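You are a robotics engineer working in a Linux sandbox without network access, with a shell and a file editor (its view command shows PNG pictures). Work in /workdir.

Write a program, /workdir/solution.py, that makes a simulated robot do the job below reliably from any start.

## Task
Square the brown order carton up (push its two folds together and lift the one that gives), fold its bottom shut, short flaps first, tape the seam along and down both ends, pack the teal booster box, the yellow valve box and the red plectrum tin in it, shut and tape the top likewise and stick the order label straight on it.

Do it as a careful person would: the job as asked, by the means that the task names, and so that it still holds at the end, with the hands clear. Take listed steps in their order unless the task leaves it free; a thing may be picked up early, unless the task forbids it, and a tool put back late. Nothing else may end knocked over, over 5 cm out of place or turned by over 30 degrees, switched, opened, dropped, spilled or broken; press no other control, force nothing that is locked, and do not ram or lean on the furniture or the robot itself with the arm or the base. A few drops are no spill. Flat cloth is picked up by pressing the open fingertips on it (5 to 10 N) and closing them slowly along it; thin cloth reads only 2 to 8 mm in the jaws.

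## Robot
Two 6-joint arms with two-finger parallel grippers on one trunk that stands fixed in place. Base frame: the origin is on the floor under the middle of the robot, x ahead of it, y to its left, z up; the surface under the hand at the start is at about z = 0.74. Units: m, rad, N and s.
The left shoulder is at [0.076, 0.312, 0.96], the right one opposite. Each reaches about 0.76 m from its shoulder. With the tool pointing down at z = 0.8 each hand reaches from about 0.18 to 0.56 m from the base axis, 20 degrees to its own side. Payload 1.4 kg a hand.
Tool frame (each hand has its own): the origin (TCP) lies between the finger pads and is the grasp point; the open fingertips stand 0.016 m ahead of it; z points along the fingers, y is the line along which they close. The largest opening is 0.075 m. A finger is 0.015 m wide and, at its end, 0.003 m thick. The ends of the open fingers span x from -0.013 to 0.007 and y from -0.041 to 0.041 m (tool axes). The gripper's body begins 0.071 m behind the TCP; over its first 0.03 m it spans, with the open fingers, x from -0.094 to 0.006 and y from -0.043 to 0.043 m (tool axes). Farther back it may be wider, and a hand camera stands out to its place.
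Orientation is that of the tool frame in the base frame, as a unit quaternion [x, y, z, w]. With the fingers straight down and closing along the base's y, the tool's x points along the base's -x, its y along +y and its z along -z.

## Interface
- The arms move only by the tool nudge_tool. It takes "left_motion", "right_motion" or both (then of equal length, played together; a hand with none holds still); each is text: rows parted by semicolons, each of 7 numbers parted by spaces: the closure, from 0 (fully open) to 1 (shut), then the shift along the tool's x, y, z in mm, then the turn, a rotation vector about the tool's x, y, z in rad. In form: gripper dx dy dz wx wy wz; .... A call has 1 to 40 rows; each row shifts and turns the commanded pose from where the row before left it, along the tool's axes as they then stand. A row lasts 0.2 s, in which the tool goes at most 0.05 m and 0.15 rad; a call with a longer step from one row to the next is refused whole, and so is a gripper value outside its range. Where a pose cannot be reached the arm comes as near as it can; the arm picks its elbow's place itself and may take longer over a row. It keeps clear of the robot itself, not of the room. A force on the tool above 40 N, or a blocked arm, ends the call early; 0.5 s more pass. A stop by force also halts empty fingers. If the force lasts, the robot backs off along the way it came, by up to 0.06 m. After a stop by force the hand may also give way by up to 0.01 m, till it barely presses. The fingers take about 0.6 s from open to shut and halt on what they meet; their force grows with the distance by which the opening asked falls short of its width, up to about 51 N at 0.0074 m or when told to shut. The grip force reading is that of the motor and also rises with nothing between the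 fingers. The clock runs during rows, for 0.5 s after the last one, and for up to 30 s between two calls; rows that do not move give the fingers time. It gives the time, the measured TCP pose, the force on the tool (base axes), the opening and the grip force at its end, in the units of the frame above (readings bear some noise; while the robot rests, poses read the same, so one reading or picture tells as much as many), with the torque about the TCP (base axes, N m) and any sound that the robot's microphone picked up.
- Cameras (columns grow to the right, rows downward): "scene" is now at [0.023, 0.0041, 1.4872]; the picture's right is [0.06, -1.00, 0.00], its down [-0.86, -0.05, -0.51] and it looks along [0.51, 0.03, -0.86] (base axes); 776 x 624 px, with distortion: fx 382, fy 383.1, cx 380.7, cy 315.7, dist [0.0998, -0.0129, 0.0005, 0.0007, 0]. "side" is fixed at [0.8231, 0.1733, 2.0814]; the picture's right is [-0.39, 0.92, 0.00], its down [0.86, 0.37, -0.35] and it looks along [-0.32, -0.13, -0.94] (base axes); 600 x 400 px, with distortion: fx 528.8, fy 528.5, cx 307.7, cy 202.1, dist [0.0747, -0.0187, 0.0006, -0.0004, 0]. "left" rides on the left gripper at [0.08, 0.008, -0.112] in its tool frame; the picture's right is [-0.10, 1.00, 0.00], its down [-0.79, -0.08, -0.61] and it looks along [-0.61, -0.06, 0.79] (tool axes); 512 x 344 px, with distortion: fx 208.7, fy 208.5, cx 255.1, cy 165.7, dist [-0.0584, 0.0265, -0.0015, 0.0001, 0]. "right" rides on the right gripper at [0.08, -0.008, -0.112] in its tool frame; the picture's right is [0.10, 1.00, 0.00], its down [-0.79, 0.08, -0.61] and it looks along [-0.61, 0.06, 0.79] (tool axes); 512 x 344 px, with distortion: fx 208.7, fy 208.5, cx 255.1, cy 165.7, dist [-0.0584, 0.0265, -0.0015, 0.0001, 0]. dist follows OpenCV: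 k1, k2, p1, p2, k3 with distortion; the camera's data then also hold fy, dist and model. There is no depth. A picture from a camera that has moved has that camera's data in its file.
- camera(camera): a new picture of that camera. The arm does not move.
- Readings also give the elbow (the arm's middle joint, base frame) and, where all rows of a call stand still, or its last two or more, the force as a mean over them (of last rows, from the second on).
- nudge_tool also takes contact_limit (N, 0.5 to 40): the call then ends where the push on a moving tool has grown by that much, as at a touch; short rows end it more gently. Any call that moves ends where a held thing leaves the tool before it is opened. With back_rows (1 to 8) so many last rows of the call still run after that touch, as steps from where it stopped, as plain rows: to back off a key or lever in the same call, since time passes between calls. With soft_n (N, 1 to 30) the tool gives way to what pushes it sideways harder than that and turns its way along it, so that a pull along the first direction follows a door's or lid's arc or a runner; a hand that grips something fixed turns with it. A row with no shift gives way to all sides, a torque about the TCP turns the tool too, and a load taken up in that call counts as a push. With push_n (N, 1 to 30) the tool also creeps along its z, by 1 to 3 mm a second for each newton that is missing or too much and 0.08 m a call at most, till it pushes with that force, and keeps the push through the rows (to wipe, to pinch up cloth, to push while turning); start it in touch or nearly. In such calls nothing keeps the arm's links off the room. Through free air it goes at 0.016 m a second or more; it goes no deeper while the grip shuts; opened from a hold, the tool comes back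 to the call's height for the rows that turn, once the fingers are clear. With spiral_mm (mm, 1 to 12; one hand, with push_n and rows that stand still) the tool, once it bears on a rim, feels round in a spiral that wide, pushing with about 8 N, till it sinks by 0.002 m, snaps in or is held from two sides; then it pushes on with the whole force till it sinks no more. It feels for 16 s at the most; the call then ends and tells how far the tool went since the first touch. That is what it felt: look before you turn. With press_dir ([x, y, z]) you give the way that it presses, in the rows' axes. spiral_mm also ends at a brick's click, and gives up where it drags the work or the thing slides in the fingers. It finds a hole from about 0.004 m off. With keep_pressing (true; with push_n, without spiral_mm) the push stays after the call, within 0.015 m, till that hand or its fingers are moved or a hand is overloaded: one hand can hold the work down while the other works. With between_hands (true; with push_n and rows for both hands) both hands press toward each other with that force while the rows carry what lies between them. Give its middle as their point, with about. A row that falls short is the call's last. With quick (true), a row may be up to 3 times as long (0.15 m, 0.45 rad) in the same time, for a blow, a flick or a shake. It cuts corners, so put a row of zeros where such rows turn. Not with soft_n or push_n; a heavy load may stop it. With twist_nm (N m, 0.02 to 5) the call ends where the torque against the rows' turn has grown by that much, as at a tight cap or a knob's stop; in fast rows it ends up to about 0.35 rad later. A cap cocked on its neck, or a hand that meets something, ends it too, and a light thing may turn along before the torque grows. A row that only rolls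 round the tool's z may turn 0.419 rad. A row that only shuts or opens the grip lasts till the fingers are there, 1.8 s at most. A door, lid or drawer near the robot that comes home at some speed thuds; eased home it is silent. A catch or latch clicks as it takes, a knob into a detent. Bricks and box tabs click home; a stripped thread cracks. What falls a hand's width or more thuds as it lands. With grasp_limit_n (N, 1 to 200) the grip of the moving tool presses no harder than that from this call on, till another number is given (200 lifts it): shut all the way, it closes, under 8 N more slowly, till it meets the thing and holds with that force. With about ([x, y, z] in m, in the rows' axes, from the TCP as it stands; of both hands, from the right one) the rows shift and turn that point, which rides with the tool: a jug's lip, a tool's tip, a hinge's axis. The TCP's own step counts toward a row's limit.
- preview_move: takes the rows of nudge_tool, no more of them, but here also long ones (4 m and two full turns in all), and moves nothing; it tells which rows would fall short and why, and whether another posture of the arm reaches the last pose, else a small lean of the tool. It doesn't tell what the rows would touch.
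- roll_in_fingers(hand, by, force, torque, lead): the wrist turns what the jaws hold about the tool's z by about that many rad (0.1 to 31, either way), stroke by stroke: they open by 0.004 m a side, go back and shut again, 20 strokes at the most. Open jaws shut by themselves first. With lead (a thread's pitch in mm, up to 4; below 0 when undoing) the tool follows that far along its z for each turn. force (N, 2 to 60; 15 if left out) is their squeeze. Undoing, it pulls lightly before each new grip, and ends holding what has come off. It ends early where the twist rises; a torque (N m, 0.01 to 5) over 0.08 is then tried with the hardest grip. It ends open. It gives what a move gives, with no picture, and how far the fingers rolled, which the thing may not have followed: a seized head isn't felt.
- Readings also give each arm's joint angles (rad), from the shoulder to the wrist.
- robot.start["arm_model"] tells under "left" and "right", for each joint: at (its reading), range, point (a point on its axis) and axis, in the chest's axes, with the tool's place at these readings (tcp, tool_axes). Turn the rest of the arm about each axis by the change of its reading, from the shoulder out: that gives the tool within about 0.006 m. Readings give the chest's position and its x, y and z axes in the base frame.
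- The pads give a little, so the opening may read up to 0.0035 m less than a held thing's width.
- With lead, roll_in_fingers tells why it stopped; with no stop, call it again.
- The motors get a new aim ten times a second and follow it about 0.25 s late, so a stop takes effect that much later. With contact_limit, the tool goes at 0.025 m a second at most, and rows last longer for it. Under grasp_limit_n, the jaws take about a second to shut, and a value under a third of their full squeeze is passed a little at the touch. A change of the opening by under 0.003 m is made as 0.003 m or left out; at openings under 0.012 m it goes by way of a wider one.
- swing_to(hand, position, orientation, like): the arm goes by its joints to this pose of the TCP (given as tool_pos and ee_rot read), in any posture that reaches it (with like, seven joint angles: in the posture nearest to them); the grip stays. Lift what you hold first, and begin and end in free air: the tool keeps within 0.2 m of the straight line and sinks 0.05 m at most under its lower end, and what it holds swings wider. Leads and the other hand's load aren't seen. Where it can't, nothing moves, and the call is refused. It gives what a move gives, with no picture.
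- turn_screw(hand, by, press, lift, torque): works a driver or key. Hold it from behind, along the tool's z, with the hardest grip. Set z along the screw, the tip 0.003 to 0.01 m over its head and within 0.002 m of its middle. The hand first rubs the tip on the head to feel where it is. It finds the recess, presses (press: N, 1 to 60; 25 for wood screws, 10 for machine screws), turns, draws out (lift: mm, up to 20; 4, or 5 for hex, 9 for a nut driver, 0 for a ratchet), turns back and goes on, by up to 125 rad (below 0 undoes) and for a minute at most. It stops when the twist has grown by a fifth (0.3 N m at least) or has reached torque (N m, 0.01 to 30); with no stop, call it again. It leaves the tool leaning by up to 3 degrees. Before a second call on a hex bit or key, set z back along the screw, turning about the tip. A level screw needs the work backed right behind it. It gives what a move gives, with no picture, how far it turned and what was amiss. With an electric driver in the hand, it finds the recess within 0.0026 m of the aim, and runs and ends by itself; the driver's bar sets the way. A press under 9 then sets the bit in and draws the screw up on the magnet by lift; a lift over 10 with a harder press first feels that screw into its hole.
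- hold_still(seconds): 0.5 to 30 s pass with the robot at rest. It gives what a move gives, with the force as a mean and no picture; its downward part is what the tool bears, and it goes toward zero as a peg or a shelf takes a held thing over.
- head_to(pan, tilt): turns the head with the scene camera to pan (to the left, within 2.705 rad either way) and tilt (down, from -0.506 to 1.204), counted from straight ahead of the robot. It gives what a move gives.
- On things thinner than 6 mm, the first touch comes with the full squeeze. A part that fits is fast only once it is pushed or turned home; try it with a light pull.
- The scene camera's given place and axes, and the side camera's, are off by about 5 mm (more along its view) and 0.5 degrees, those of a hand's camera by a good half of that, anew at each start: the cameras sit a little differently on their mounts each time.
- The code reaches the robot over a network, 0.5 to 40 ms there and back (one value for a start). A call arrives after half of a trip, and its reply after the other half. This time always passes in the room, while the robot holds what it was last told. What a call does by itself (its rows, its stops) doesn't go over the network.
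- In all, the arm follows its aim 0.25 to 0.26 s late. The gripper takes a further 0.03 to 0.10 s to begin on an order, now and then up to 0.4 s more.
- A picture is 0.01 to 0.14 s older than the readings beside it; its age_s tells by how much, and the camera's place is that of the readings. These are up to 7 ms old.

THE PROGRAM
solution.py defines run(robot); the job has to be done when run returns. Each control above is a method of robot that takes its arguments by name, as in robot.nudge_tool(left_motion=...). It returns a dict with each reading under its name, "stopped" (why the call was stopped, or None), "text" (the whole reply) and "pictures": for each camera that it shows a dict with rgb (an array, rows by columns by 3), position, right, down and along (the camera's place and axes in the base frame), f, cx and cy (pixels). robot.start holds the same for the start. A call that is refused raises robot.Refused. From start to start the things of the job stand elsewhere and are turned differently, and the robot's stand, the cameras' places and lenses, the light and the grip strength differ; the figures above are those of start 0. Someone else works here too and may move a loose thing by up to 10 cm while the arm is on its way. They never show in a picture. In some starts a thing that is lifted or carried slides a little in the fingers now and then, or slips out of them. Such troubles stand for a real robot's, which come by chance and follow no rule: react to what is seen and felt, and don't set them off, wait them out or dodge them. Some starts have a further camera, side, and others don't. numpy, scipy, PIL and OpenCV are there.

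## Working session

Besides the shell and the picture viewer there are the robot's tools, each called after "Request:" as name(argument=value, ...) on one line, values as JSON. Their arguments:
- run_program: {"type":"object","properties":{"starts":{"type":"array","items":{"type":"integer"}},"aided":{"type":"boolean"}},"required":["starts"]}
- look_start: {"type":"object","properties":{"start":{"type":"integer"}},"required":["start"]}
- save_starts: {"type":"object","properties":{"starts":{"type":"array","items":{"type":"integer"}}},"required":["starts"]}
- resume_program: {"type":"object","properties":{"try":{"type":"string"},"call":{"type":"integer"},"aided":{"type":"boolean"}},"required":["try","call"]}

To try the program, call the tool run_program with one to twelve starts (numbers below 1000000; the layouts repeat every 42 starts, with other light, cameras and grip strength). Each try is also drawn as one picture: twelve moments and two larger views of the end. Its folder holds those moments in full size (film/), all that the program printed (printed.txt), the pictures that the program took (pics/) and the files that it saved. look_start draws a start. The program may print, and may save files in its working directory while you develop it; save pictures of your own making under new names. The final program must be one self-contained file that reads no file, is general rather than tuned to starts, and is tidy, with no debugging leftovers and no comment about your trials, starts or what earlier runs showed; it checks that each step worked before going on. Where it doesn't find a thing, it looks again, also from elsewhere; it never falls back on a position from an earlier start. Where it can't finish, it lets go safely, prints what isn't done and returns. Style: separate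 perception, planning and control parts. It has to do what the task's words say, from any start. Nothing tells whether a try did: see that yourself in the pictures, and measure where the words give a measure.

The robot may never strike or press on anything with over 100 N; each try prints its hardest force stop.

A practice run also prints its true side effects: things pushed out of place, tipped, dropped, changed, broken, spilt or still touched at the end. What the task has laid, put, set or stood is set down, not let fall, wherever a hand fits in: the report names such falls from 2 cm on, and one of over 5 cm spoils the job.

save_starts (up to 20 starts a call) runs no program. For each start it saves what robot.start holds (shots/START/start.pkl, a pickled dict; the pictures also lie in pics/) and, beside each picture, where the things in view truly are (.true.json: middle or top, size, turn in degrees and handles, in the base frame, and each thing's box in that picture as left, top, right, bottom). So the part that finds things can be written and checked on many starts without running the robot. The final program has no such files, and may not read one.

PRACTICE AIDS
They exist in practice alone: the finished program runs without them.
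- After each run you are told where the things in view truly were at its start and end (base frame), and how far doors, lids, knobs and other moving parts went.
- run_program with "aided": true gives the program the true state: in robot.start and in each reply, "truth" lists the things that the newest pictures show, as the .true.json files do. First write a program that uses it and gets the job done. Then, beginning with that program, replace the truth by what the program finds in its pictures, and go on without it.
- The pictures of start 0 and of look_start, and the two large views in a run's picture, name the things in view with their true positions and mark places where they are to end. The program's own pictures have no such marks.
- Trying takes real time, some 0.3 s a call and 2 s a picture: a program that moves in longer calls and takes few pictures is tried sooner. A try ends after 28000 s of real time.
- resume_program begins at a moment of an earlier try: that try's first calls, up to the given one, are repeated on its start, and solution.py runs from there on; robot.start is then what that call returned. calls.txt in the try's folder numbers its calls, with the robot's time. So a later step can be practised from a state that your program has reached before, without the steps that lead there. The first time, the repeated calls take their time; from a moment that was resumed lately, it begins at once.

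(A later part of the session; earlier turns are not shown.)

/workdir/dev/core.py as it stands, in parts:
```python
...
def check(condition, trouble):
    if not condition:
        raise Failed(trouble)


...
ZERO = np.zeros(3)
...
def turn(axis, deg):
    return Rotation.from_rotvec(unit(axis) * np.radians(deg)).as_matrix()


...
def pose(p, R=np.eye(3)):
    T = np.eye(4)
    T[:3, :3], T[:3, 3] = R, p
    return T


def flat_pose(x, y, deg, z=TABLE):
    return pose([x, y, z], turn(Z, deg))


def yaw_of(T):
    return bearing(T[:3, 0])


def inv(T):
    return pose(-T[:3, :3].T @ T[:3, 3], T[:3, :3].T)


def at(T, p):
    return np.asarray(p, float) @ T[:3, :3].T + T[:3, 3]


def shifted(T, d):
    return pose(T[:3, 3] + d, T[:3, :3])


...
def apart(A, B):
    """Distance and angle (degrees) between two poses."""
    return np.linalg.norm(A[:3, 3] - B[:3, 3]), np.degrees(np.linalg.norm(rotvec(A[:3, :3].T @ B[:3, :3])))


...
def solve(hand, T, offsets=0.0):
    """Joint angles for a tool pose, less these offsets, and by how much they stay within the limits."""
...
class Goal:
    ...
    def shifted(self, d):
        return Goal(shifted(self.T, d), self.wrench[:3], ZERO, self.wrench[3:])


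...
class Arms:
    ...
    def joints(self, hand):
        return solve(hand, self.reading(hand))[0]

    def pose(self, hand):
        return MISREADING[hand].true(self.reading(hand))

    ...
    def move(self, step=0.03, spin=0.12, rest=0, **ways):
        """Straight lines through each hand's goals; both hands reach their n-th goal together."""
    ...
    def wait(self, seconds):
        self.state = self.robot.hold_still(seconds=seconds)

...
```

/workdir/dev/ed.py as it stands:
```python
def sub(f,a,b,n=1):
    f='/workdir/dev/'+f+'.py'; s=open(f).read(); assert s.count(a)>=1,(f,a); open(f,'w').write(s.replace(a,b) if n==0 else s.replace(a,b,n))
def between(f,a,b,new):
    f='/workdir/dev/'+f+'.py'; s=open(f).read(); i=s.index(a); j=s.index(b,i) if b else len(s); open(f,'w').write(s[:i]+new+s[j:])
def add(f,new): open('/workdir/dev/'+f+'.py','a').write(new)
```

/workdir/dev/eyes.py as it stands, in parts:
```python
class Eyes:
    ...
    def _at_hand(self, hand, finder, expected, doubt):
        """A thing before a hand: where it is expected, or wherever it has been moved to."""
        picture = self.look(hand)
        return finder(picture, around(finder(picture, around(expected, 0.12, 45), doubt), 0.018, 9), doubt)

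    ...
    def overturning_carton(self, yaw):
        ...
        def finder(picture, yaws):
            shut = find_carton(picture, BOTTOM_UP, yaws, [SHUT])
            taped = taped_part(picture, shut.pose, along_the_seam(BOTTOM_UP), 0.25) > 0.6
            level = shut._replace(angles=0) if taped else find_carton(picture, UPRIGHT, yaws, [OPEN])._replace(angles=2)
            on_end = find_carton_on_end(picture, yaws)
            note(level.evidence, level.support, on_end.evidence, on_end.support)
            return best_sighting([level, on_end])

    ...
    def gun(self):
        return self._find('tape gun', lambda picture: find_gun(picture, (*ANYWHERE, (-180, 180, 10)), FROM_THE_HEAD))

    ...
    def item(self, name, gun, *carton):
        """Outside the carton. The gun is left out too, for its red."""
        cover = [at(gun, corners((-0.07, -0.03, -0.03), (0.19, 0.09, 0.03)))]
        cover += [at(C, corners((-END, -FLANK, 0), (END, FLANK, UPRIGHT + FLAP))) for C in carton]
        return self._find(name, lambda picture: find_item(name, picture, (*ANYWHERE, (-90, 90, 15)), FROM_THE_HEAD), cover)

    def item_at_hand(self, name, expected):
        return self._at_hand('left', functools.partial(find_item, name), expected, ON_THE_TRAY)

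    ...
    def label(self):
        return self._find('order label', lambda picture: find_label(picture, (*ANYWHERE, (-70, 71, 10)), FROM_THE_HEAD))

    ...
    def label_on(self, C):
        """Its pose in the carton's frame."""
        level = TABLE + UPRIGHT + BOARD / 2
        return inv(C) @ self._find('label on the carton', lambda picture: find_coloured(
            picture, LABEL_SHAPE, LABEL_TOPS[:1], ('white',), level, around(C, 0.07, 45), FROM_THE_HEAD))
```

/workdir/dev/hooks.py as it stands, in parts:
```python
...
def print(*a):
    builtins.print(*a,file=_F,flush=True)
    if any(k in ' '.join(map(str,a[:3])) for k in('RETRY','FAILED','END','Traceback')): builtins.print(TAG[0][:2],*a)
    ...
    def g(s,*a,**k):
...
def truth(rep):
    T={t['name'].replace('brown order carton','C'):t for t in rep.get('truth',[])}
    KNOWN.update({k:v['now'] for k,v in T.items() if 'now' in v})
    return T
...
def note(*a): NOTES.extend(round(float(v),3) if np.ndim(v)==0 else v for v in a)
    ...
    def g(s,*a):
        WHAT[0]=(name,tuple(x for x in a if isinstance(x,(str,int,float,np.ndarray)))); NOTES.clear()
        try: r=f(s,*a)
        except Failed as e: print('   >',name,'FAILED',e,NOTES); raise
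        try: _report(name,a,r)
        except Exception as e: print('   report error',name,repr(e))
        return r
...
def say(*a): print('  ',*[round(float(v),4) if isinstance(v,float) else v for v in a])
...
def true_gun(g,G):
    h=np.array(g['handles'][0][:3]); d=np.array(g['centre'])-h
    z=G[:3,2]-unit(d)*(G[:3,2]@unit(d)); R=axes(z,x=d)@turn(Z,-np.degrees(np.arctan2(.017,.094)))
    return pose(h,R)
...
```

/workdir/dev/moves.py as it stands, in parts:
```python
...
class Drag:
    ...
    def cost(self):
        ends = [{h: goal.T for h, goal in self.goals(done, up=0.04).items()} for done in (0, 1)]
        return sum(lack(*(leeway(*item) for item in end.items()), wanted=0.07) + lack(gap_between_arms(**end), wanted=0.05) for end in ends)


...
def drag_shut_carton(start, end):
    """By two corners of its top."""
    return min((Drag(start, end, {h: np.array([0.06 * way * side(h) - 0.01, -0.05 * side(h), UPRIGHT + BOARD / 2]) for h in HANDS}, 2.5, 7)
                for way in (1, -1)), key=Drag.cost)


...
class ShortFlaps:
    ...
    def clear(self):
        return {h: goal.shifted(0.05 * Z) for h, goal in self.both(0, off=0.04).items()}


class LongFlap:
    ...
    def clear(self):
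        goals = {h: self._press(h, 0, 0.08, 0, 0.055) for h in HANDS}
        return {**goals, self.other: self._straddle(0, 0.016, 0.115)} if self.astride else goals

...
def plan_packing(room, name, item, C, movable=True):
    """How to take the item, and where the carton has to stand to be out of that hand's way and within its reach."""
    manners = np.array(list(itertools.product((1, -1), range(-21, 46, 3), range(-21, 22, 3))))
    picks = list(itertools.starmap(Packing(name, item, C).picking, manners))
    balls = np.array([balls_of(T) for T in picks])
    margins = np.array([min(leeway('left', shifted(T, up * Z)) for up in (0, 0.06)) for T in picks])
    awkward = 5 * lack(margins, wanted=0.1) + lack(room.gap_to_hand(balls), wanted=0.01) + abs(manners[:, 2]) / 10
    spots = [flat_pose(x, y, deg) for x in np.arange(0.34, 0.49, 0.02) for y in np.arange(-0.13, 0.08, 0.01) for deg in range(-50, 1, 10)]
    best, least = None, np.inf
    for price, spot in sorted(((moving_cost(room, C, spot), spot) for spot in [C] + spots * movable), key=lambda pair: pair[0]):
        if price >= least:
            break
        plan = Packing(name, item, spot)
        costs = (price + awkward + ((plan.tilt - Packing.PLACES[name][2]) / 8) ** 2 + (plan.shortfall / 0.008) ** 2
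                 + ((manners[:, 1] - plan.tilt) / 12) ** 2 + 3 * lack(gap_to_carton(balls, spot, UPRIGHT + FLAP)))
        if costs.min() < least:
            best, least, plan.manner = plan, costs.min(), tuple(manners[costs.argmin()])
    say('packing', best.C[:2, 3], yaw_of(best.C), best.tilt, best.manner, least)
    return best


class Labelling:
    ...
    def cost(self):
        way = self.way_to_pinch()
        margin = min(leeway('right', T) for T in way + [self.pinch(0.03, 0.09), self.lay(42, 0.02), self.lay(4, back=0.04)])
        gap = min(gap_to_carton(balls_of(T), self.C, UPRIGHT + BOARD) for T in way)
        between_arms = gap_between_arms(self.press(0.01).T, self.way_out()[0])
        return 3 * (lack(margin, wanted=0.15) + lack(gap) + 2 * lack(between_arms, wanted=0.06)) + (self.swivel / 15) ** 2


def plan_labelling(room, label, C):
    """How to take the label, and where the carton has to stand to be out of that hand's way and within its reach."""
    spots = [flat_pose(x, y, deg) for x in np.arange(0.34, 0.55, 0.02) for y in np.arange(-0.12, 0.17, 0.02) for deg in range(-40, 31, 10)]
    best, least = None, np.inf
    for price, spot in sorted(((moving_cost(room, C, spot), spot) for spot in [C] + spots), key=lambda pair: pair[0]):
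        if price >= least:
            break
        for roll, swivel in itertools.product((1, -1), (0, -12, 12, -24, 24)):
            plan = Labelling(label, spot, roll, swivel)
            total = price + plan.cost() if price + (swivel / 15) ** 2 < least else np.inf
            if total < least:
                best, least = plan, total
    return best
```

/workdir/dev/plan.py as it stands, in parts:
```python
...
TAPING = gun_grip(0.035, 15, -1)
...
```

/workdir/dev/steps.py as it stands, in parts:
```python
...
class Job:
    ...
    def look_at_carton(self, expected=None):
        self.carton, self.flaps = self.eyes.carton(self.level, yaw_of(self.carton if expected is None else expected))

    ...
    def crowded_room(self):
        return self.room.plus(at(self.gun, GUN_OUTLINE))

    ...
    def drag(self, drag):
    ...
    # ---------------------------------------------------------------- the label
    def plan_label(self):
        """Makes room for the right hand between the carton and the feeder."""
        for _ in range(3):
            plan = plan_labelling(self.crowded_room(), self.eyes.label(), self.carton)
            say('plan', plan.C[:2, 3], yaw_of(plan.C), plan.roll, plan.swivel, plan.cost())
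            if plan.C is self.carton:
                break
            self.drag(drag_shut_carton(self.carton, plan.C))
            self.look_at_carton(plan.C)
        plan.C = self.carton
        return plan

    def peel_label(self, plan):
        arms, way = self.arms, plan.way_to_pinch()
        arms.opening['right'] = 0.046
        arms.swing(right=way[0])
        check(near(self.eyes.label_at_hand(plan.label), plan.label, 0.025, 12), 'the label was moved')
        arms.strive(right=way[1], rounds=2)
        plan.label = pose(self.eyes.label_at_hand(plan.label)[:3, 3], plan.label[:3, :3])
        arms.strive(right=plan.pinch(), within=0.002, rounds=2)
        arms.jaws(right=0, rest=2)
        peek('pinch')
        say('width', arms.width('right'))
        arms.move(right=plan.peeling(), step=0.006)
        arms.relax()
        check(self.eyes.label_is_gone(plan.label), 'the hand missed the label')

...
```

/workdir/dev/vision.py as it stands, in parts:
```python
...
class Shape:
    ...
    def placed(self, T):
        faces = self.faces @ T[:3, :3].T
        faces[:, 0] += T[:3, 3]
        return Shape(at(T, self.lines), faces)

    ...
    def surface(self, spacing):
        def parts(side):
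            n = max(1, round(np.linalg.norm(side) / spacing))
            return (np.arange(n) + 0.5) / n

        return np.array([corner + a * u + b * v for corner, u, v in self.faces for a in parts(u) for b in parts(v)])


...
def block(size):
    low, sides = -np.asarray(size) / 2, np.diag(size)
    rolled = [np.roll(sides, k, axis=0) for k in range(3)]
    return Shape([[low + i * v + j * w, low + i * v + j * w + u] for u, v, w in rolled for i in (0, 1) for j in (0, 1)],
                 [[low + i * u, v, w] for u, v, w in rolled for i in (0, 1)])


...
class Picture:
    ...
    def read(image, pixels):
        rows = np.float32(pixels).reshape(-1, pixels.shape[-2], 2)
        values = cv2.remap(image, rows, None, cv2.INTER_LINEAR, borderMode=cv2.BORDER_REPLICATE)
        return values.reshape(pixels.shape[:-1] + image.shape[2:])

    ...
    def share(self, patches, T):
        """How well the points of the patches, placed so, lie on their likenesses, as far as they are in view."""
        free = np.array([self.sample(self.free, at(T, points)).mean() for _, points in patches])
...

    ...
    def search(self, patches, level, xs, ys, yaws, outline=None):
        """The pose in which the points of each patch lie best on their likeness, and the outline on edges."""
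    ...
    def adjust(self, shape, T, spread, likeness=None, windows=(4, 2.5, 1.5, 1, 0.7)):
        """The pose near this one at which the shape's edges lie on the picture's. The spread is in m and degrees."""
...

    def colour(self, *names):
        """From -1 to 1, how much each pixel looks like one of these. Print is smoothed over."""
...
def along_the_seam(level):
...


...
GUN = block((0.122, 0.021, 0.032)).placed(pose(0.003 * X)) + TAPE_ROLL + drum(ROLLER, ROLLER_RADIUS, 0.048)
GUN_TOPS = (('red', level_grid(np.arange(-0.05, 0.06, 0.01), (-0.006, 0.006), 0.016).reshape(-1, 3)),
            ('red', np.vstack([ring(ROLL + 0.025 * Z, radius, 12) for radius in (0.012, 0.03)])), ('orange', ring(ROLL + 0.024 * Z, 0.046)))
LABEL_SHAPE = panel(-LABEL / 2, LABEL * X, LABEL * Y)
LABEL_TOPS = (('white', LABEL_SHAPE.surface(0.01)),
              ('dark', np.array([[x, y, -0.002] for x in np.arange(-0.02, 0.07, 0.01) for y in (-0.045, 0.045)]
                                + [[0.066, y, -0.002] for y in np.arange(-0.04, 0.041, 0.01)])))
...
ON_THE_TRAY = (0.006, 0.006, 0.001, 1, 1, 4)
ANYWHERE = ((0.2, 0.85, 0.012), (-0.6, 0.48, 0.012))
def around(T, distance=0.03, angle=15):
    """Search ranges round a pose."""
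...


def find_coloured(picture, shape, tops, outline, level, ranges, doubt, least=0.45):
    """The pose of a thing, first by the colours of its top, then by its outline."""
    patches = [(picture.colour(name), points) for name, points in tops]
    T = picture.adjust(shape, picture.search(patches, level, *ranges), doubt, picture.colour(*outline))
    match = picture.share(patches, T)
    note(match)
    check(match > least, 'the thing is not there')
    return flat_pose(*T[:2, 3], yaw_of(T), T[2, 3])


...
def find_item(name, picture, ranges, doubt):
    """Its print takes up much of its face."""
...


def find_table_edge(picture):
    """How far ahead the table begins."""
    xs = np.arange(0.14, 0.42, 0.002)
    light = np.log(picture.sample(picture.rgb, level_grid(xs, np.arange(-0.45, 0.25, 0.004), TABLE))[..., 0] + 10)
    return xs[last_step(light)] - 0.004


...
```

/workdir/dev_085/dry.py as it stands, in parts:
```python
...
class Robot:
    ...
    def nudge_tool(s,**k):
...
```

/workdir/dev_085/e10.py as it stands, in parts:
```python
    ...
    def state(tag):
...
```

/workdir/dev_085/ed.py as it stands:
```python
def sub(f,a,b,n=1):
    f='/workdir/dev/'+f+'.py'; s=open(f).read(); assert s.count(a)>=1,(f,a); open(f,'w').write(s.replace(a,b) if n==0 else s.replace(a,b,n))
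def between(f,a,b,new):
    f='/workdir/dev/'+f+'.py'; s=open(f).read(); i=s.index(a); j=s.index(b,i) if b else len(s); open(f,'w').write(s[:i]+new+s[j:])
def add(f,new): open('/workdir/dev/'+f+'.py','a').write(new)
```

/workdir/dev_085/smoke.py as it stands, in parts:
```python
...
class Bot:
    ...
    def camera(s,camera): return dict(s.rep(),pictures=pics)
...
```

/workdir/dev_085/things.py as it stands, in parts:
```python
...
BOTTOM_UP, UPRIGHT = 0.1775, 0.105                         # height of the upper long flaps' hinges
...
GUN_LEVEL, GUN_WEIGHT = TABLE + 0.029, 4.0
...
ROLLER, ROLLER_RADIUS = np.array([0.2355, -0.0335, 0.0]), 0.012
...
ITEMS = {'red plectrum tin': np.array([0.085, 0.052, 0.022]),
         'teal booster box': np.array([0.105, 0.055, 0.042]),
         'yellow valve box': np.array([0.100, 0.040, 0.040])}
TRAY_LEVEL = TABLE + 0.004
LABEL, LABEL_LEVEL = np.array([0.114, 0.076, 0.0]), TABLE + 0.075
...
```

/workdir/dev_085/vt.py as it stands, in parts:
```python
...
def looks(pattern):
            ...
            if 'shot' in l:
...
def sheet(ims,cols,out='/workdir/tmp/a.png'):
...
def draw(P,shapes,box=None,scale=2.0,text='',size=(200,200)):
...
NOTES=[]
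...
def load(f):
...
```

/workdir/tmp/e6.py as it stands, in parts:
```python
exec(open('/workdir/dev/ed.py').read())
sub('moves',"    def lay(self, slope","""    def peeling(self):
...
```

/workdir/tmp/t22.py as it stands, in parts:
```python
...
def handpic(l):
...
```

```bash
cd /workdir && grep -l "was blocked;" runs/*/detail.txt runs/*/printed.txt 2>/dev/null | cut -d/ -f2 | sort -u; cat > tmp/t43.py <<'E'
exec(open('/workdir/dev/vt.py').read())
import subprocess
for d in sorted(set(x.split('/')[2+1] if False else x.split('/')[3] for x in subprocess.getoutput('grep -l "was blocked;" /workdir/runs/*/detail.txt /workdir/runs/*/printed.txt').split())):
    try: L=[l for l in pickle.load(open('/workdir/runs/%s/log.pkl'%d,'rb')) if 'goal' in l]
    except Exception as e: print(d,e); continue
    n=0
    for a,l in zip(L,L[1:]):
        s=l['state']
        if s['stopped'] and 'blocked;' in s['stopped'] and n<2:
            n+=1; h='right' if 'right' in s['stopped'] else 'left'
            print(d,l.get('step'),l['t'],s['stopped'][:32],np.array(s[h+'_tool_pos']),np.array(s[h+'_joint angles']),s[h+'_wrist_force'],s[h+'_moment'],s[h+'_width'],'prev',a['t'],np.array(a['state'][h+'_joint angles']))
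E
python3 tmp/t43.py | cut -c1-330
cat > tmp/t44.py <<'E'
exec(open('/workdir/dev/vt.py').read())
for f in sorted(glob.glob('/workdir/runs/08[56]_*/log.pkl')):
    L=[l for l in pickle.load(open(f,'rb'))]
    m=[l for l in L if 'misread' in l][-1]['misread']['right'][0]
    for l in L:
        if 'goal' in l and l['step'].startswith('5:') and l['state']['left_width']>.06 and l['state']['left_width']<.07 and l['state']['right_width']<.03:
            s=l['state']; h='right'; R=pose(s[h+'_tool_pos'],Rotation.from_quat(s[h+'_ee_rot']).as_matrix())
            print(f.split('/')[-2],np.degrees(m[3:]).round(1),R[:3,3],solve(h,R)[0].round(2),(solve(h,l['aim'][h])[0]-solve(h,R)[0]).round(2),np.round(apart(R,l['aim'][h]),3),s['right_wrist_force'],s['right_moment']); break
E
python3 tmp/t44.py
```

```text
015_start8
016_start8
067_start3
074_start21
076_start21
085_start31
086_start24
067_start3 exp 26.6 stopped in row 7 (right hand): t [ 0.37  -0.163  0.857] [0.126 0.428 0.    1.929 0.677 1.007 0.222] [-0.2, 0.0, 0.3] [0.48, -0.08, 0.03] 0.0509 prev 24.3 [0.033 0.424 0.    2.112 0.494 0.916 0.192]
067_start3 exp 28.3 stopped in row 2 (right hand): t [ 0.37  -0.163  0.854] [0.126 0.429 0.    1.941 0.656 1.004 0.222] [-0.4, -1.7, -0.2] [0.57, -0.17, -0.06] 0.0506 prev 26.6 [0.126 0.428 0.    1.929 0.677 1.007 0.222]
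074_start21 11:folding the long flaps of the top 896.7 stopped in row 4 (right hand): t [0.414 0.1   0.948] [0.799 0.403 0.    1.735 0.208 1.686 1.473] [-1.2, -1.9, 1.0] [0.01, 0.08, 0.02] 0.0 prev 894.8 [0.801 0.407 0.    1.744 0.208 1.679 1.466]
076_start21 11:folding the long flaps of the top 740.1 stopped in row 4 (right hand): t [0.43  0.082 0.943] [0.77  0.4   0.    1.756 0.185 1.728 1.435] [-1.0, -1.0, 1.2] [-0.02, 0.01, -0.06] 0.0 prev 738.2 [0.773 0.422 0.    1.735 0.194 1.712 1.426]
085_start31 14:sticking the label on 1180.1 stopped in row 5 (right hand): t [ 0.722 -0.215  1.003] [ 0.246  1.155  0.     0.286  0.848  1.796 -1.417] [5.1, 0.9, -1.5] [-0.06, 0.15, -0.02] 0.0148 prev 1178.0 [ 0.265  0.96   0.     0.955  0.379  1.798 -1.415]
086_start24 5:taping the bottom 459.5 stopped in row 29 (right hand):  [ 0.437 -0.196  1.177] [ 0.003 -0.302  0.     1.897  0.244  0.757 -0.627] [-0.6, -0.4, -2.4] [-0.04, -0.04, 0.03] 0.0218 prev 452.6 [-0.616  0.482  0.     1.281  1.122  1.332  1.778]
086_start24 5:taping the bottom 461.6 stopped in row 5 (right hand): t [ 0.437 -0.197  1.166] [ 0.002 -0.293  0.     1.901  0.276  0.768 -0.62 ] [-1.1, -0.5, -2.7] [-0.02, -0.04, 0.06] 0.0218 prev 459.5 [ 0.003 -0.302  0.     1.897  0.244  0.757 -0.627]
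085_start10 [ 2.8  1.1 -2.9] [ 0.47  -0.282  1.157] [-0.31  0.02  1.56  0.67  0.38 -0.97] [ 0.01 -0.05  0.01 -0.1  -0.05 -0.03] [ 0.033 10.285] [6.4, -5.1, 0.9] [0.06, 0.37, -0.09]
085_start11 [-1.6 -1.1 -0.1] [ 0.455 -0.192  1.142] [-0.   -0.16  1.82  0.36  0.7  -0.66] [ 0.01 -0.04 -0.01 -0.1  -0.03 -0.04] [ 0.039 10.741] [5.6, -1.3, 0.6] [0.13, 0.37, -0.11]
085_start12 [-0.7  2.  -0.6] [ 0.46  -0.203  1.148] [-0.07 -0.11  1.76  0.39  0.58 -0.71] [ 0.01 -0.05  0.   -0.11 -0.03 -0.04] [ 0.036 10.825] [4.7, -2.3, 0.1] [0.1, 0.37, -0.1]
085_start17 [ 1.6 -0.2  0.6] [ 0.452 -0.166  1.157] [ 0.07 -0.19  1.85  0.25  0.74 -0.64] [ 0.   -0.03 -0.02 -0.1  -0.03 -0.05] [ 0.042 11.1  ] [6.1, -0.4, 1.2] [0.08, 0.37, -0.11]
085_start20 [1.7 1.9 1.2] [ 0.46  -0.198  1.157] [-0.04 -0.16  1.82  0.29  0.63 -0.69] [ 0.01 -0.04 -0.01 -0.09 -0.03 -0.04] [ 0.04 10.75] [5.6, -0.9, -0.2] [0.1, 0.37, -0.09]
085_start31 [-4.2 -0.4 -0.3] [ 0.479 -0.201  1.13 ] [-0.03 -0.05  1.73  0.4   0.68 -0.67] [ 0.01 -0.04 -0.   -0.12 -0.03 -0.04] [ 0.04  11.146] [6.5, -3.1, 0.8] [0.1, 0.41, -0.05]
085_start4 [ 2.4 -0.5 -2.4] [ 0.447 -0.265  1.159] [-0.25 -0.17  1.77  0.47  0.5  -0.8 ] [ 0.   -0.03 -0.02 -0.09 -0.05 -0.04] [ 0.033 10.086] [4.5, -4.4, 1.6] [0.1, 0.31, -0.09]
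085_start6 [ 0.6  1.1 -0.1] [ 0.46  -0.205  1.154] [-0.08 -0.11  1.75  0.39  0.54 -0.76] [ 0.01 -0.04 -0.01 -0.1  -0.04 -0.04] [ 0.036 10.731] [6.0, -2.8, 0.8] [0.07, 0.38, -0.08]
085_start8 [2.2 0.3 1.5] [ 0.459 -0.204  1.158] [-0.05 -0.16  1.8   0.33  0.63 -0.73] [ 0.01 -0.03 -0.01 -0.1  -0.04 -0.04] [ 0.039 10.826] [5.8, -2.4, 0.1] [0.09, 0.31, -0.15]
085_start9 [0.4 0.4 2. ] [ 0.458 -0.188  1.151] [ 0.01 -0.18  1.84  0.29  0.7  -0.69] [ 0.01 -0.03 -0.01 -0.11 -0.03 -0.04] [ 0.039 10.84 ] [6.3, -1.3, 0.2] [0.1, 0.35, -0.12]
086_start0 [ 3.9  0.2 -2.2] [ 0.464 -0.17   1.167] [ 0.03 -0.11  1.74  0.31  0.64 -0.67] [ 0.01 -0.05  0.01 -0.12 -0.03 -0.03] [ 0.039 10.964] [6.3, -2.4, 0.4] [0.06, 0.29, -0.12]
086_start10 [ 2.7  1.  -2.9] [ 0.467 -0.278  1.155] [-0.3   0.02  1.56  0.7   0.36 -1.  ] [ 0.   -0.04 -0.01 -0.08 -0.06 -0.04] [ 0.034 10.414] [4.5, -5.4, 0.0] [0.04, 0.39, -0.12]
086_start14 [-1.   2.5  4.2] [ 0.47  -0.21   1.147] [-0.08 -0.09  1.75  0.38  0.58 -0.78] [ 0.01 -0.04 -0.   -0.11 -0.03 -0.04] [ 0.038 10.918] [6.8, -2.4, 0.1] [0.11, 0.31, -0.07]
086_start15 [ 1.9 -0.2  4.8] [ 0.464 -0.195  1.159] [-0.02 -0.15  1.78  0.34  0.66 -0.77] [ 0.   -0.04  0.01 -0.12 -0.04 -0.05] [ 0.037 11.204] [5.4, -2.9, 0.4] [0.08, 0.35, -0.14]
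086_start16 [ 0.9  0.2 -1.1] [ 0.459 -0.21   1.153] [-0.07 -0.16  1.8   0.34  0.63 -0.68] [ 0.01 -0.04 -0.01 -0.1  -0.03 -0.04] [ 0.04  10.797] [5.8, -1.6, 0.9] [0.09, 0.34, -0.09]
086_start18 [1.7 0.2 3. ] [ 0.486 -0.202  1.155] [-0.05 -0.05  1.7   0.34  0.6  -0.79] [ 0.   -0.05 -0.   -0.1  -0.04 -0.04] [ 0.041 11.027] [5.9, -0.5, -0.6] [0.05, 0.29, -0.1]
086_start19 [-1.3 -1.4  0.7] [ 0.481 -0.169  1.145] [ 0.06 -0.05  1.72  0.32  0.72 -0.67] [ 0.   -0.04 -0.01 -0.11 -0.03 -0.04] [ 0.041 10.972] [4.7, -0.7, -0.2] [0.06, 0.31, -0.1]
086_start21 [-2.5  1.2  3.2] [ 0.459 -0.106  1.145] [ 0.22 -0.07  1.76  0.27  0.77 -0.66] [ 0.01 -0.04 -0.01 -0.11 -0.02 -0.04] [ 0.043 11.018] [6.8, 0.8, 1.4] [0.05, 0.35, -0.09]
086_start22 [-0.8 -1.2 -2.5] [ 0.459 -0.217  1.148] [-0.1  -0.12  1.75  0.43  0.58 -0.71] [ 0.02 -0.05  0.01 -0.11 -0.03 -0.03] [ 0.036 10.923] [6.4, -2.9, 1.6] [0.07, 0.38, -0.07]
086_start23 [ 1.7  1.6 -1. ] [ 0.458 -0.201  1.157] [-0.05 -0.16  1.8   0.32  0.63 -0.67] [ 0.01 -0.04  0.   -0.11 -0.04 -0.04] [ 0.037 11.006] [5.1, -2.7, 0.7] [0.12, 0.35, -0.12]
086_start24 [10.4 -2.3 -1.3] [ 0.437 -0.196  1.177] [ 0.   -0.3   1.9   0.25  0.75 -0.63] [0. 0. 0. 0. 0. 0.] [0. 0.] [-0.6, -0.4, -2.4] [-0.04, -0.04, 0.03]
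086_start41 [-2.5  1.4 -1.8] [ 0.476 -0.254  1.137] [-0.17 -0.1   1.77  0.38  0.65 -0.64] [ 0.   -0.04 -0.02 -0.09 -0.05 -0.05] [ 0.039 10.959] [5.2, -3.6, 0.3] [0.15, 0.35, -0.1]
```

```bash
cd /workdir && cp -r dev dev_086 && cat > tmp/t45.py <<'E'
exec(open('/workdir/tmp/t22.py').read().split("if __name__")[0])
ims=[]
for l in looks('086_start41'):
    if l['what']=='item_at_hand' and 900<l['t']<970:
        P=handpic(l); name=l['args'][0]; t=l['truth'].get(name); E=l['args'][1]
        print(l['t'],E[:3,3],yaw_of(E),t and (t['centre'],t['yaw']), l['state']['left_tool_pos'])
        try: NOTES.clear(); T=find_item(name,P,around(E,.018,9),ON_THE_TRAY); print(T[:3,3],yaw_of(T),NOTES)
        except Failed as e: print(e,NOTES)
        im=draw(P,[block(ITEMS[name]).placed(E)],box=(0,0,512,344),scale=1.2); ims.append(im)
        ims.append(cv2.resize(np.uint8(np.dstack([P.colour('red')*127+128,P.colour('dark')*0,P.free*255])),None,fx=1.2,fy=1.2))
sheet(ims[:2],2)
E
python3 tmp/t45.py
```

```text
916.0 [0.618 0.394 0.755] -61.17820522226254 ([0.613, 0.392, 0.755], -61.0) [0.6278, 0.3703, 0.827]
the thing is not there [(np.float32(0.18391986),)]
943.2 [0.618 0.394 0.755] -61.18159132826439 ([0.613, 0.392, 0.755], -61.0) [0.6288, 0.372, 0.8285]
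the thing is not there [(np.float32(0.1613173),)]
968.8 [0.618 0.394 0.755] -61.46080935032638 ([0.613, 0.392, 0.755], -61.0) [0.6292, 0.3678, 0.8267]
the thing is not there [(np.float32(0.25653553),)]
```

View /workdir/tmp/a.png

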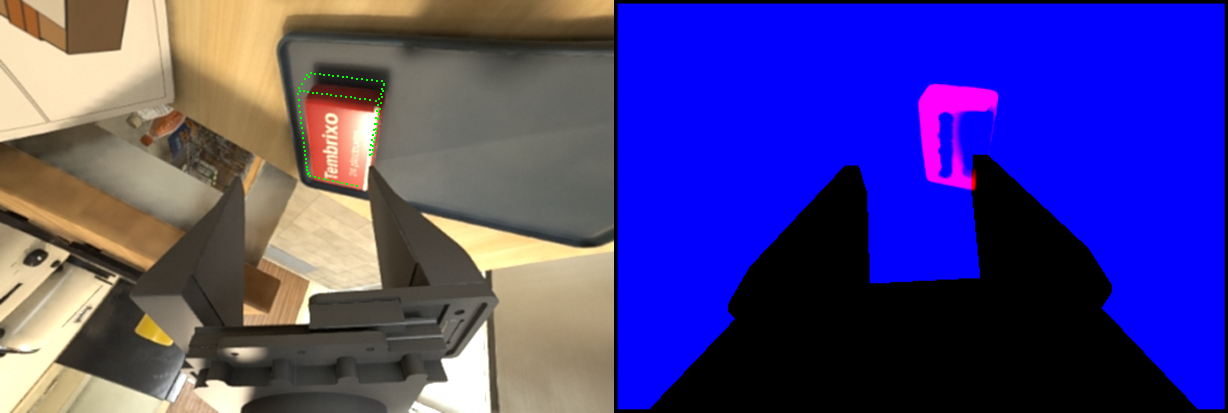

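```bash
cd /workdir && cat dev/mk3.py && python3 - <<'E'
exec(open('/workdir/dev/ed.py').read())
between('vision','def find_coloured(','def find_table_edge','''def find_coloured(picture, shape, tops, outline, level, searches, doubt, least=0.45):
    """The pose of a thing, first by the colours of its top, then by its outline. Each search gives the ranges of x, y
    and yaw; a later one has to find a clearly better match."""
    patches, match, found = [(picture.colour(name), points) for name, points in tops], least, None
    for ranges in searches:
        with contextlib.suppress(Failed):
            T = picture.adjust(shape, picture.search(patches, level, *ranges), doubt, picture.colour(*outline))
            note(picture.share(patches, T))
            if picture.share(patches, T) > match:
                match, found = picture.share(patches, T) + 0.15, T
    check(found is not None, 'the thing is not there')
    return flat_pose(*found[:2, 3], yaw_of(found), found[2, 3])


def find_gun(picture, searches, doubt):
    return find_coloured(picture, GUN, GUN_TOPS, ('red', 'orange'), GUN_LEVEL, searches, doubt)


def find_label(picture, searches, doubt):
    return find_coloured(picture, LABEL_SHAPE, LABEL_TOPS, ('white',), LABEL_LEVEL, searches, doubt)


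def find_item(name, picture, searches, doubt, least=0.3):
    """Its print takes up much of its face."""
    colour, shape, level = name.split()[0], block(ITEMS[name]), TRAY_LEVEL + ITEMS[name][2] / 2
    return find_coloured(picture, shape, [(colour, shape.surface(0.014))], (colour, 'white'), level, searches, doubt, least)


''')
sub('eyes',"return finder(picture, around(finder(picture, around(expected, 0.12, 45), doubt), 0.018, 9), doubt)",
"found = finder(picture, [around(expected, 0.018, 9), around(expected, 0.12, 45)], doubt)\n        return finder(picture, [around(found, 0.018, 9)], doubt)")
sub('eyes',"find_gun(picture, (*ANYWHERE, (-180, 180, 10)), FROM","find_gun(picture, [(*ANYWHERE, (-180, 180, 10))], FROM")
sub('eyes',"picture, (*ANYWHERE, (-90, 90, 15)), FROM","picture, [(*ANYWHERE, (-90, 90, 15))], FROM")
sub('eyes',"find_label(picture, (*ANYWHERE, (-70, 71, 10)), FROM","find_label(picture, [(*ANYWHERE, (-70, 71, 10))], FROM")
sub('eyes',"level, around(C, 0.07, 45), FROM","level, [around(C, 0.07, 45)], FROM")
sub('eyes',"""        return self._at_hand('left', functools.partial(find_item, name), expected, ON_THE_TRAY)""",
'''        """From so near, glare may whiten half of it."""
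        return self._at_hand('left', functools.partial(find_item, name, least=-0.2), expected, ON_THE_TRAY)''')
sub('eyes',"along_the_seam(BOTTOM_UP), 0.25) > 0.6","along_the_seam(BOTTOM_UP), 0.27) > 0.85")
between('steps','    def plan_label(self):','    def peel_label','''    def plan_label(self):
        """Makes room for the right hand between the carton and the feeder. The carton turns less than the fingertips do."""
        for most in (4, 12, 12):
            plan = plan_labelling(self.crowded_room(), self.eyes.label(), self.carton)
            say('plan', plan.C[:2, 3], yaw_of(plan.C), plan.roll, plan.swivel, plan.cost())
            if plan.C is self.carton:
                return plan
            beyond = np.clip(yaw_of(plan.C) - yaw_of(self.carton), -most, most)
            self.drag(drag_shut_carton(self.carton, plan.C @ pose(ZERO, turn(Z, beyond))))
            self.look_at_carton(plan.C)
        return plan_labelling(self.crowded_room(), self.eyes.label(), self.carton, movable=False)

''')
sub('moves',"def plan_labelling(room, label, C):","def plan_labelling(room, label, C, movable=True):")
sub('moves',"for spot in [C] + spots), key","for spot in [C] + spots * movable), key")
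E
cat > dev/e40.py <<'E'
def experiment(job):
    A=job.arms
    def show(tag):
        s=A.state; T=truth(A.robot.camera(camera='scene')); A.robot.camera(camera='right'); g=T.get('red tape gun',{})
        G=A.pose('right')@inv(TAPING)
        print(tag,s['t'],s['stopped'],np.array(s['right_joint angles']),s['right_wrist_force'],s['right_moment'],'aim-read',solve('right',A.aim['right'])[0]-A.joints('right'),'handle',G[:3,3],g.get('handles'),'roller',at(G,ROLLER),at(true_gun(g,G),ROLLER) if g else None)
    def tr(tag,f):
        try: f()
        except Failed as e: print('FAILED',tag,e)
        show(tag)
    tr('tape',job.tape)
    try: A.robot.camera(camera='side')
    except Exception: pass
    tr('wait',lambda:A.wait(2))
    def raw(n,d='0 0 0'):
        A.state=A.robot.nudge_tool(right_motion=';'.join(['1 %s 0 0 0'%d]*n)); print(A.state['text'][:150])
    tr('zero rows',lambda:raw(8))
    T=A.goal['right'].T
    tr('lead',lambda:A.move(right=T,rest=4))
    tr('up',lambda:A.move(right=shifted(T,.04*Z),rest=0))
    tr('zero rows',lambda:raw(8))
    tr('back',lambda:A.move(right=shifted(T,.04*Z-.05*X),rest=0))
    tr('zero rows',lambda:raw(8))
    tr('forth',lambda:A.move(right=shifted(T,.04*Z+.05*X),rest=0))
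    tr('zero rows',lambda:raw(8))
E
python3 dev/mk3.py last=5 from=086_start24:5 exp=e40 && python3 dev/lint.py
```

```text
"""mk3.py [true] [last=N] [peek=a,b] [from=RUN[_startS]:INDEX] : dev build of solution.py"""
import sys,pickle,glob
o=dict(a.split('=') if '=' in a else (a,1) for a in sys.argv[1:]); extra='RESUME=None\n'
R=[]
for item in o.get('from','').split(',') if 'from' in o else []:
    run,i=item.split(':'); d=glob.glob('/workdir/runs/%s'%run) or glob.glob('/workdir/runs/%s*'%run); assert len(d)==1,d; d=d[0]
    l=[l for l in pickle.load(open(d+'/log.pkl','rb')) if l.get('index')==int(i)][0]
    calls=[c.split() for c in open(d+'/calls.txt') if c[0].isdigit()]
    c=min([c for c in calls if c[3]!='camera'],key=lambda c:abs(float(c[1])-l['t']))
    R.append((l['t'],int(i),l['snap'])); print('resume',d.split('/')[-1],'call',c[0],c[1],l['t'])
extra='RESUME=%r\n'%R
extra+='REPLAN=%s\n'%('replan' in o)
extra+='PREVIEW=%s\n'%('pv' in o)
extra+='LAST=%s; PEEK=%r\n'%(o.get('last',99),[p for p in o.get('peek','').split(',') if p])
parts=['core','things','vision']+(['eyes_true'] if 'true' in o else ['eyes'])+['plan','moves','steps','hooks']
if 'exp' in o: parts.append(o['exp'])
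open('/workdir/solution.py','w').write(''.join(open('/workdir/dev/%s.py'%f).read() for f in parts)+extra)
resume 086_start24 call 270 409.0 409.0
unknown attrs {'__dict__'}
unused ['PREVIEW'] []
```

Request:
resume_program(try="086_start24", call=270, aided=true)

```text
start 24: the program ran to its end; ended at 472 s after 71 calls; force stops 0; side effects: mo gun is still touched; picture: runs/087_start24/film.png
truly, at the start (base frame, m): brown order carton middle [0.443, -0.028, 0.742], turned -96.0 degrees; teal booster box middle [0.353, 0.281, 0.765], turned -122.0 degrees; brown order carton inside top [0.399, -0.023, 0.818], turned -96.0 degrees; yellow valve box middle [0.424, 0.237, 0.764], turned -122.0 degrees; red plectrum tin middle [0.494, 0.194, 0.755], turned -122.0 degrees; order label middle [0.671, -0.228, 0.815], turned -91.0 degrees; brown order carton back bottom flap middle [0.34, -0.168, 0.751], turned to 0.0 degrees (shut 90.0, open 0.0); order tray middle [0.423, 0.238, 0.746], turned -122.0 degrees; brown order carton front bottom flap middle [0.355, -0.019, 0.742], turned to 0.0 degrees (shut 90.0, open 0.0); brown order carton right bottom flap middle [0.341, -0.204, 0.744], turned to -0.0 degrees (shut 90.0, open 0.0); brown order carton back wall middle [0.429, -0.177, 0.751], turned to 178.0 degrees (shut 90.0, open 0.0); brown order carton left bottom flap middle [0.362, 0.016, 0.748], turned to 0.0 degrees (shut 90.0, open 0.0); brown order carton left wall middle [0.447, 0.007, 0.748], turned to 2.0 degrees (shut 90.0, open 0.0); brown order carton back top flap middle [0.517, -0.186, 0.751], turned to 0.0 degrees (shut 90.0, open 0.0); brown order carton front top flap middle [0.532, -0.037, 0.742], turned to 0.0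 degrees (shut 90.0, open 0.0); brown order carton left top flap middle [0.531, -0.001, 0.748], turned to 0.0 degrees (shut 90.0, open 0.0)
truly, at the end (base frame, m): brown order carton middle [0.384, -0.087, 0.866], turned -29.0 degrees; teal booster box middle [0.353, 0.281, 0.765], turned -122.0 degrees; brown order carton inside top [0.421, -0.02, 0.911], turned -29.0 degrees; yellow valve box middle [0.424, 0.237, 0.764], turned -122.0 degrees; red plectrum tin middle [0.494, 0.194, 0.755], turned -122.0 degrees; order label middle [0.671, -0.228, 0.815], turned -91.0 degrees; red tape gun middle [0.56, -0.191, 1.15], turned -3.0 degrees; brown order carton left bottom flap middle [0.359, 0.013, 0.913], turned to 90.0 degrees (shut 90.0, open 0.0); brown order carton front bottom flap middle [0.399, -0.061, 0.94], turned to 52.9 degrees (shut 90.0, open 0.0); brown order carton back bottom flap middle [0.449, 0.017, 0.94], turned to 53.0 degrees (shut 90.0, open 0.0); brown order carton left wall middle [0.326, 0.032, 0.866], turned to 87.4 degrees (shut 90.0, open 0.0); brown order carton right bottom flap middle [0.489, -0.056, 0.911], turned to 93.0 degrees (shut 90.0, open 0.0); brown order carton back wall middle [0.464, 0.044, 0.866], turned to 92.6 degrees (shut 90.0, open 0.0); brown order carton left top flap middle [0.327, 0.032, 0.782], turned to 1.1 degrees (shut 90.0, open 0.0); brown order carton front top flap middle [0.384, -0.087, 0.778], turned to 0.3 degrees (shut 90.0, open 0.0); brown order carton back top flap middle [0.464, 0.043, 0.778], turned to 1.1 degrees (shut 90.0, open 0.0)
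truly, parts that move: brown order carton back bottom flap turns from 90 (shut) to 0 (open) degrees: 0 at the start, -16.9 to 90.4 on the way, 53 at the end; brown order carton front bottom flap turns from 90 (shut) to 0 (open) degrees: 0 at the start, -0.7 to 90.3 on the way, 52.9 at the end; brown order carton right bottom flap turns from 90 (shut) to 0 (open) degrees: -0 at the start, -0 to 155.2 on the way, 93 at the end; brown order carton back wall turns from 90 (shut) to 0 (open) degrees: 178 at the start, 45 to 178 on the way, 92.6 at the end; brown order carton left bottom flap turns from 90 (shut) to 0 (open) degrees: 0 at the start, 0 to 150.1 on the way, 90 at the end; brown order carton left wall turns from 90 (shut) to 0 (open) degrees: 2 at the start, 2 to 135 on the way, 87.4 at the end; brown order carton back top flap turns from 90 (shut) to 0 (open) degrees: 0 at the start, -0.3 to 3.2 on the way, 1.1 at the end; brown order carton front top flap turns from 90 (shut) to 0 (open) degrees: 0 at the start, -0.7 to 5.7 on the way, 0.3 at the end
ex FAILED tape stopped in row 29 (right hand): the arm was blocked; the commanded pose is now the measured one
ex FAILED lead stopped in row 6 (right hand): the arm was blocked; the commanded pose is now the measured one
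ex FAILED back stopped in row 2 (right hand): the arm was blocked; the commanded pose is now the measured one
```

```bash
cd /workdir && tail -22 runs/087_start24/detail.txt | cut -c1-330; ls runs/087_start24/pics | tail -22 | tr '\n' ' '
```

```text
t: 464.6
left_tool_pos: [0.3598, -0.0044, 1.0192]
left_ee_rot: [0.24, 0.93, -0.095, 0.26]
left_wrist_force: [0.7, 0.9, 0.4]
left_mean force: [-0.09, -
zero rows 464.6 None [ 0.005 -0.269  0.     1.696  0.365  0.768 -0.641] [-1.4, -0.5, -9.3] [-0.05, 0.09, -0.15] aim-read [ 0.001  0.004 -0.037 -0.037 -0.027 -0.026] handle [ 0.452 -0.192  1.218] [[0.457, -0.18, 1.218]] roller [ 0.488 -0.222  0.985] [ 0.519 -0.174  0.988]
  ! 466.0 stopped in row 2 (right hand): the arm was blocked; the commanded pose is now the measured one
FAILED back stopped in row 2 (right hand): the arm was blocked; the commanded pose is now the measured one
back 466.0 stopped in row 2 (right hand): the arm was blocked; the commanded pose is now the measured one [ 0.002 -0.449  0.     1.817  0.482  0.763 -0.634] [-0.1, 0.0, -1.3] [-0.06, -0.02, 0.04] aim-read [0. 0. 0. 0. 0. 0.] handle [ 0.397 -0.193  1.206] [[0.401, -0.179, 1.206]] roller [ 0.418 -0.221  0.971] [ 0.45  -0.168  0.97
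t: 468.1
left_tool_pos: [0.3598, -0.0043, 1.0192]
left_ee_rot: [0.24, 0.93, -0.095, 0.26]
left_wrist_force: [-0.4, 1.1, -1.2]
left_mean force: [-0.05,
zero rows 468.1 None [ 0.002 -0.447  0.     1.819  0.489  0.764 -0.632] [-0.2, -0.3, -1.2] [-0.07, -0.02, 0.05] aim-read [-0.     0.    -0.003 -0.005 -0.002 -0.003] handle [ 0.396 -0.193  1.204] [[0.401, -0.179, 1.205]] roller [ 0.416 -0.221  0.969] [ 0.446 -0.17   0.972]
forth 469.7 None [ 0.    -0.075  0.     1.511  0.339  0.761 -0.646] [-3.8, -0.3, -9.2] [0.0, 0.28, -0.07] aim-read [ 0.    -0.009 -0.003 -0.069 -0.022 -0.023] handle [ 0.504 -0.193  1.228] [[0.509, -0.18, 1.228]] roller [ 0.545 -0.222  0.996] [ 0.576 -0.171  1.   ]
t: 471.9
left_tool_pos: [0.3598, -0.0043, 1.0192]
left_ee_rot: [0.24, 0.93, -0.095, 0.26]
left_wrist_force: [-0.3, 0.3, -0.7]
left_mean force: [-0.11,
zero rows 471.9 None [ 0.    -0.075  0.     1.508  0.339  0.761 -0.646] [-4.8, 0.1, -9.8] [-0.02, 0.27, -0.16] aim-read [ 0.    -0.01   0.002 -0.07  -0.021 -0.021] handle [ 0.504 -0.193  1.23 ] [[0.509, -0.18, 1.23]] roller [ 0.547 -0.222  0.998] [ 0.576 -0.171  1.002]
359_right.json 359_right.png 361_scene.json 361_scene.png 362_right.json 362_right.png 365_scene.json 365_scene.png 366_right.json 366_right.png 368_scene.json 368_scene.png 369_right.json 369_right.png 372_scene.json 372_scene.png 373_right.json 373_right.png 375_scene.json 375_scene.png 376_right.json 376_right.png 
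```

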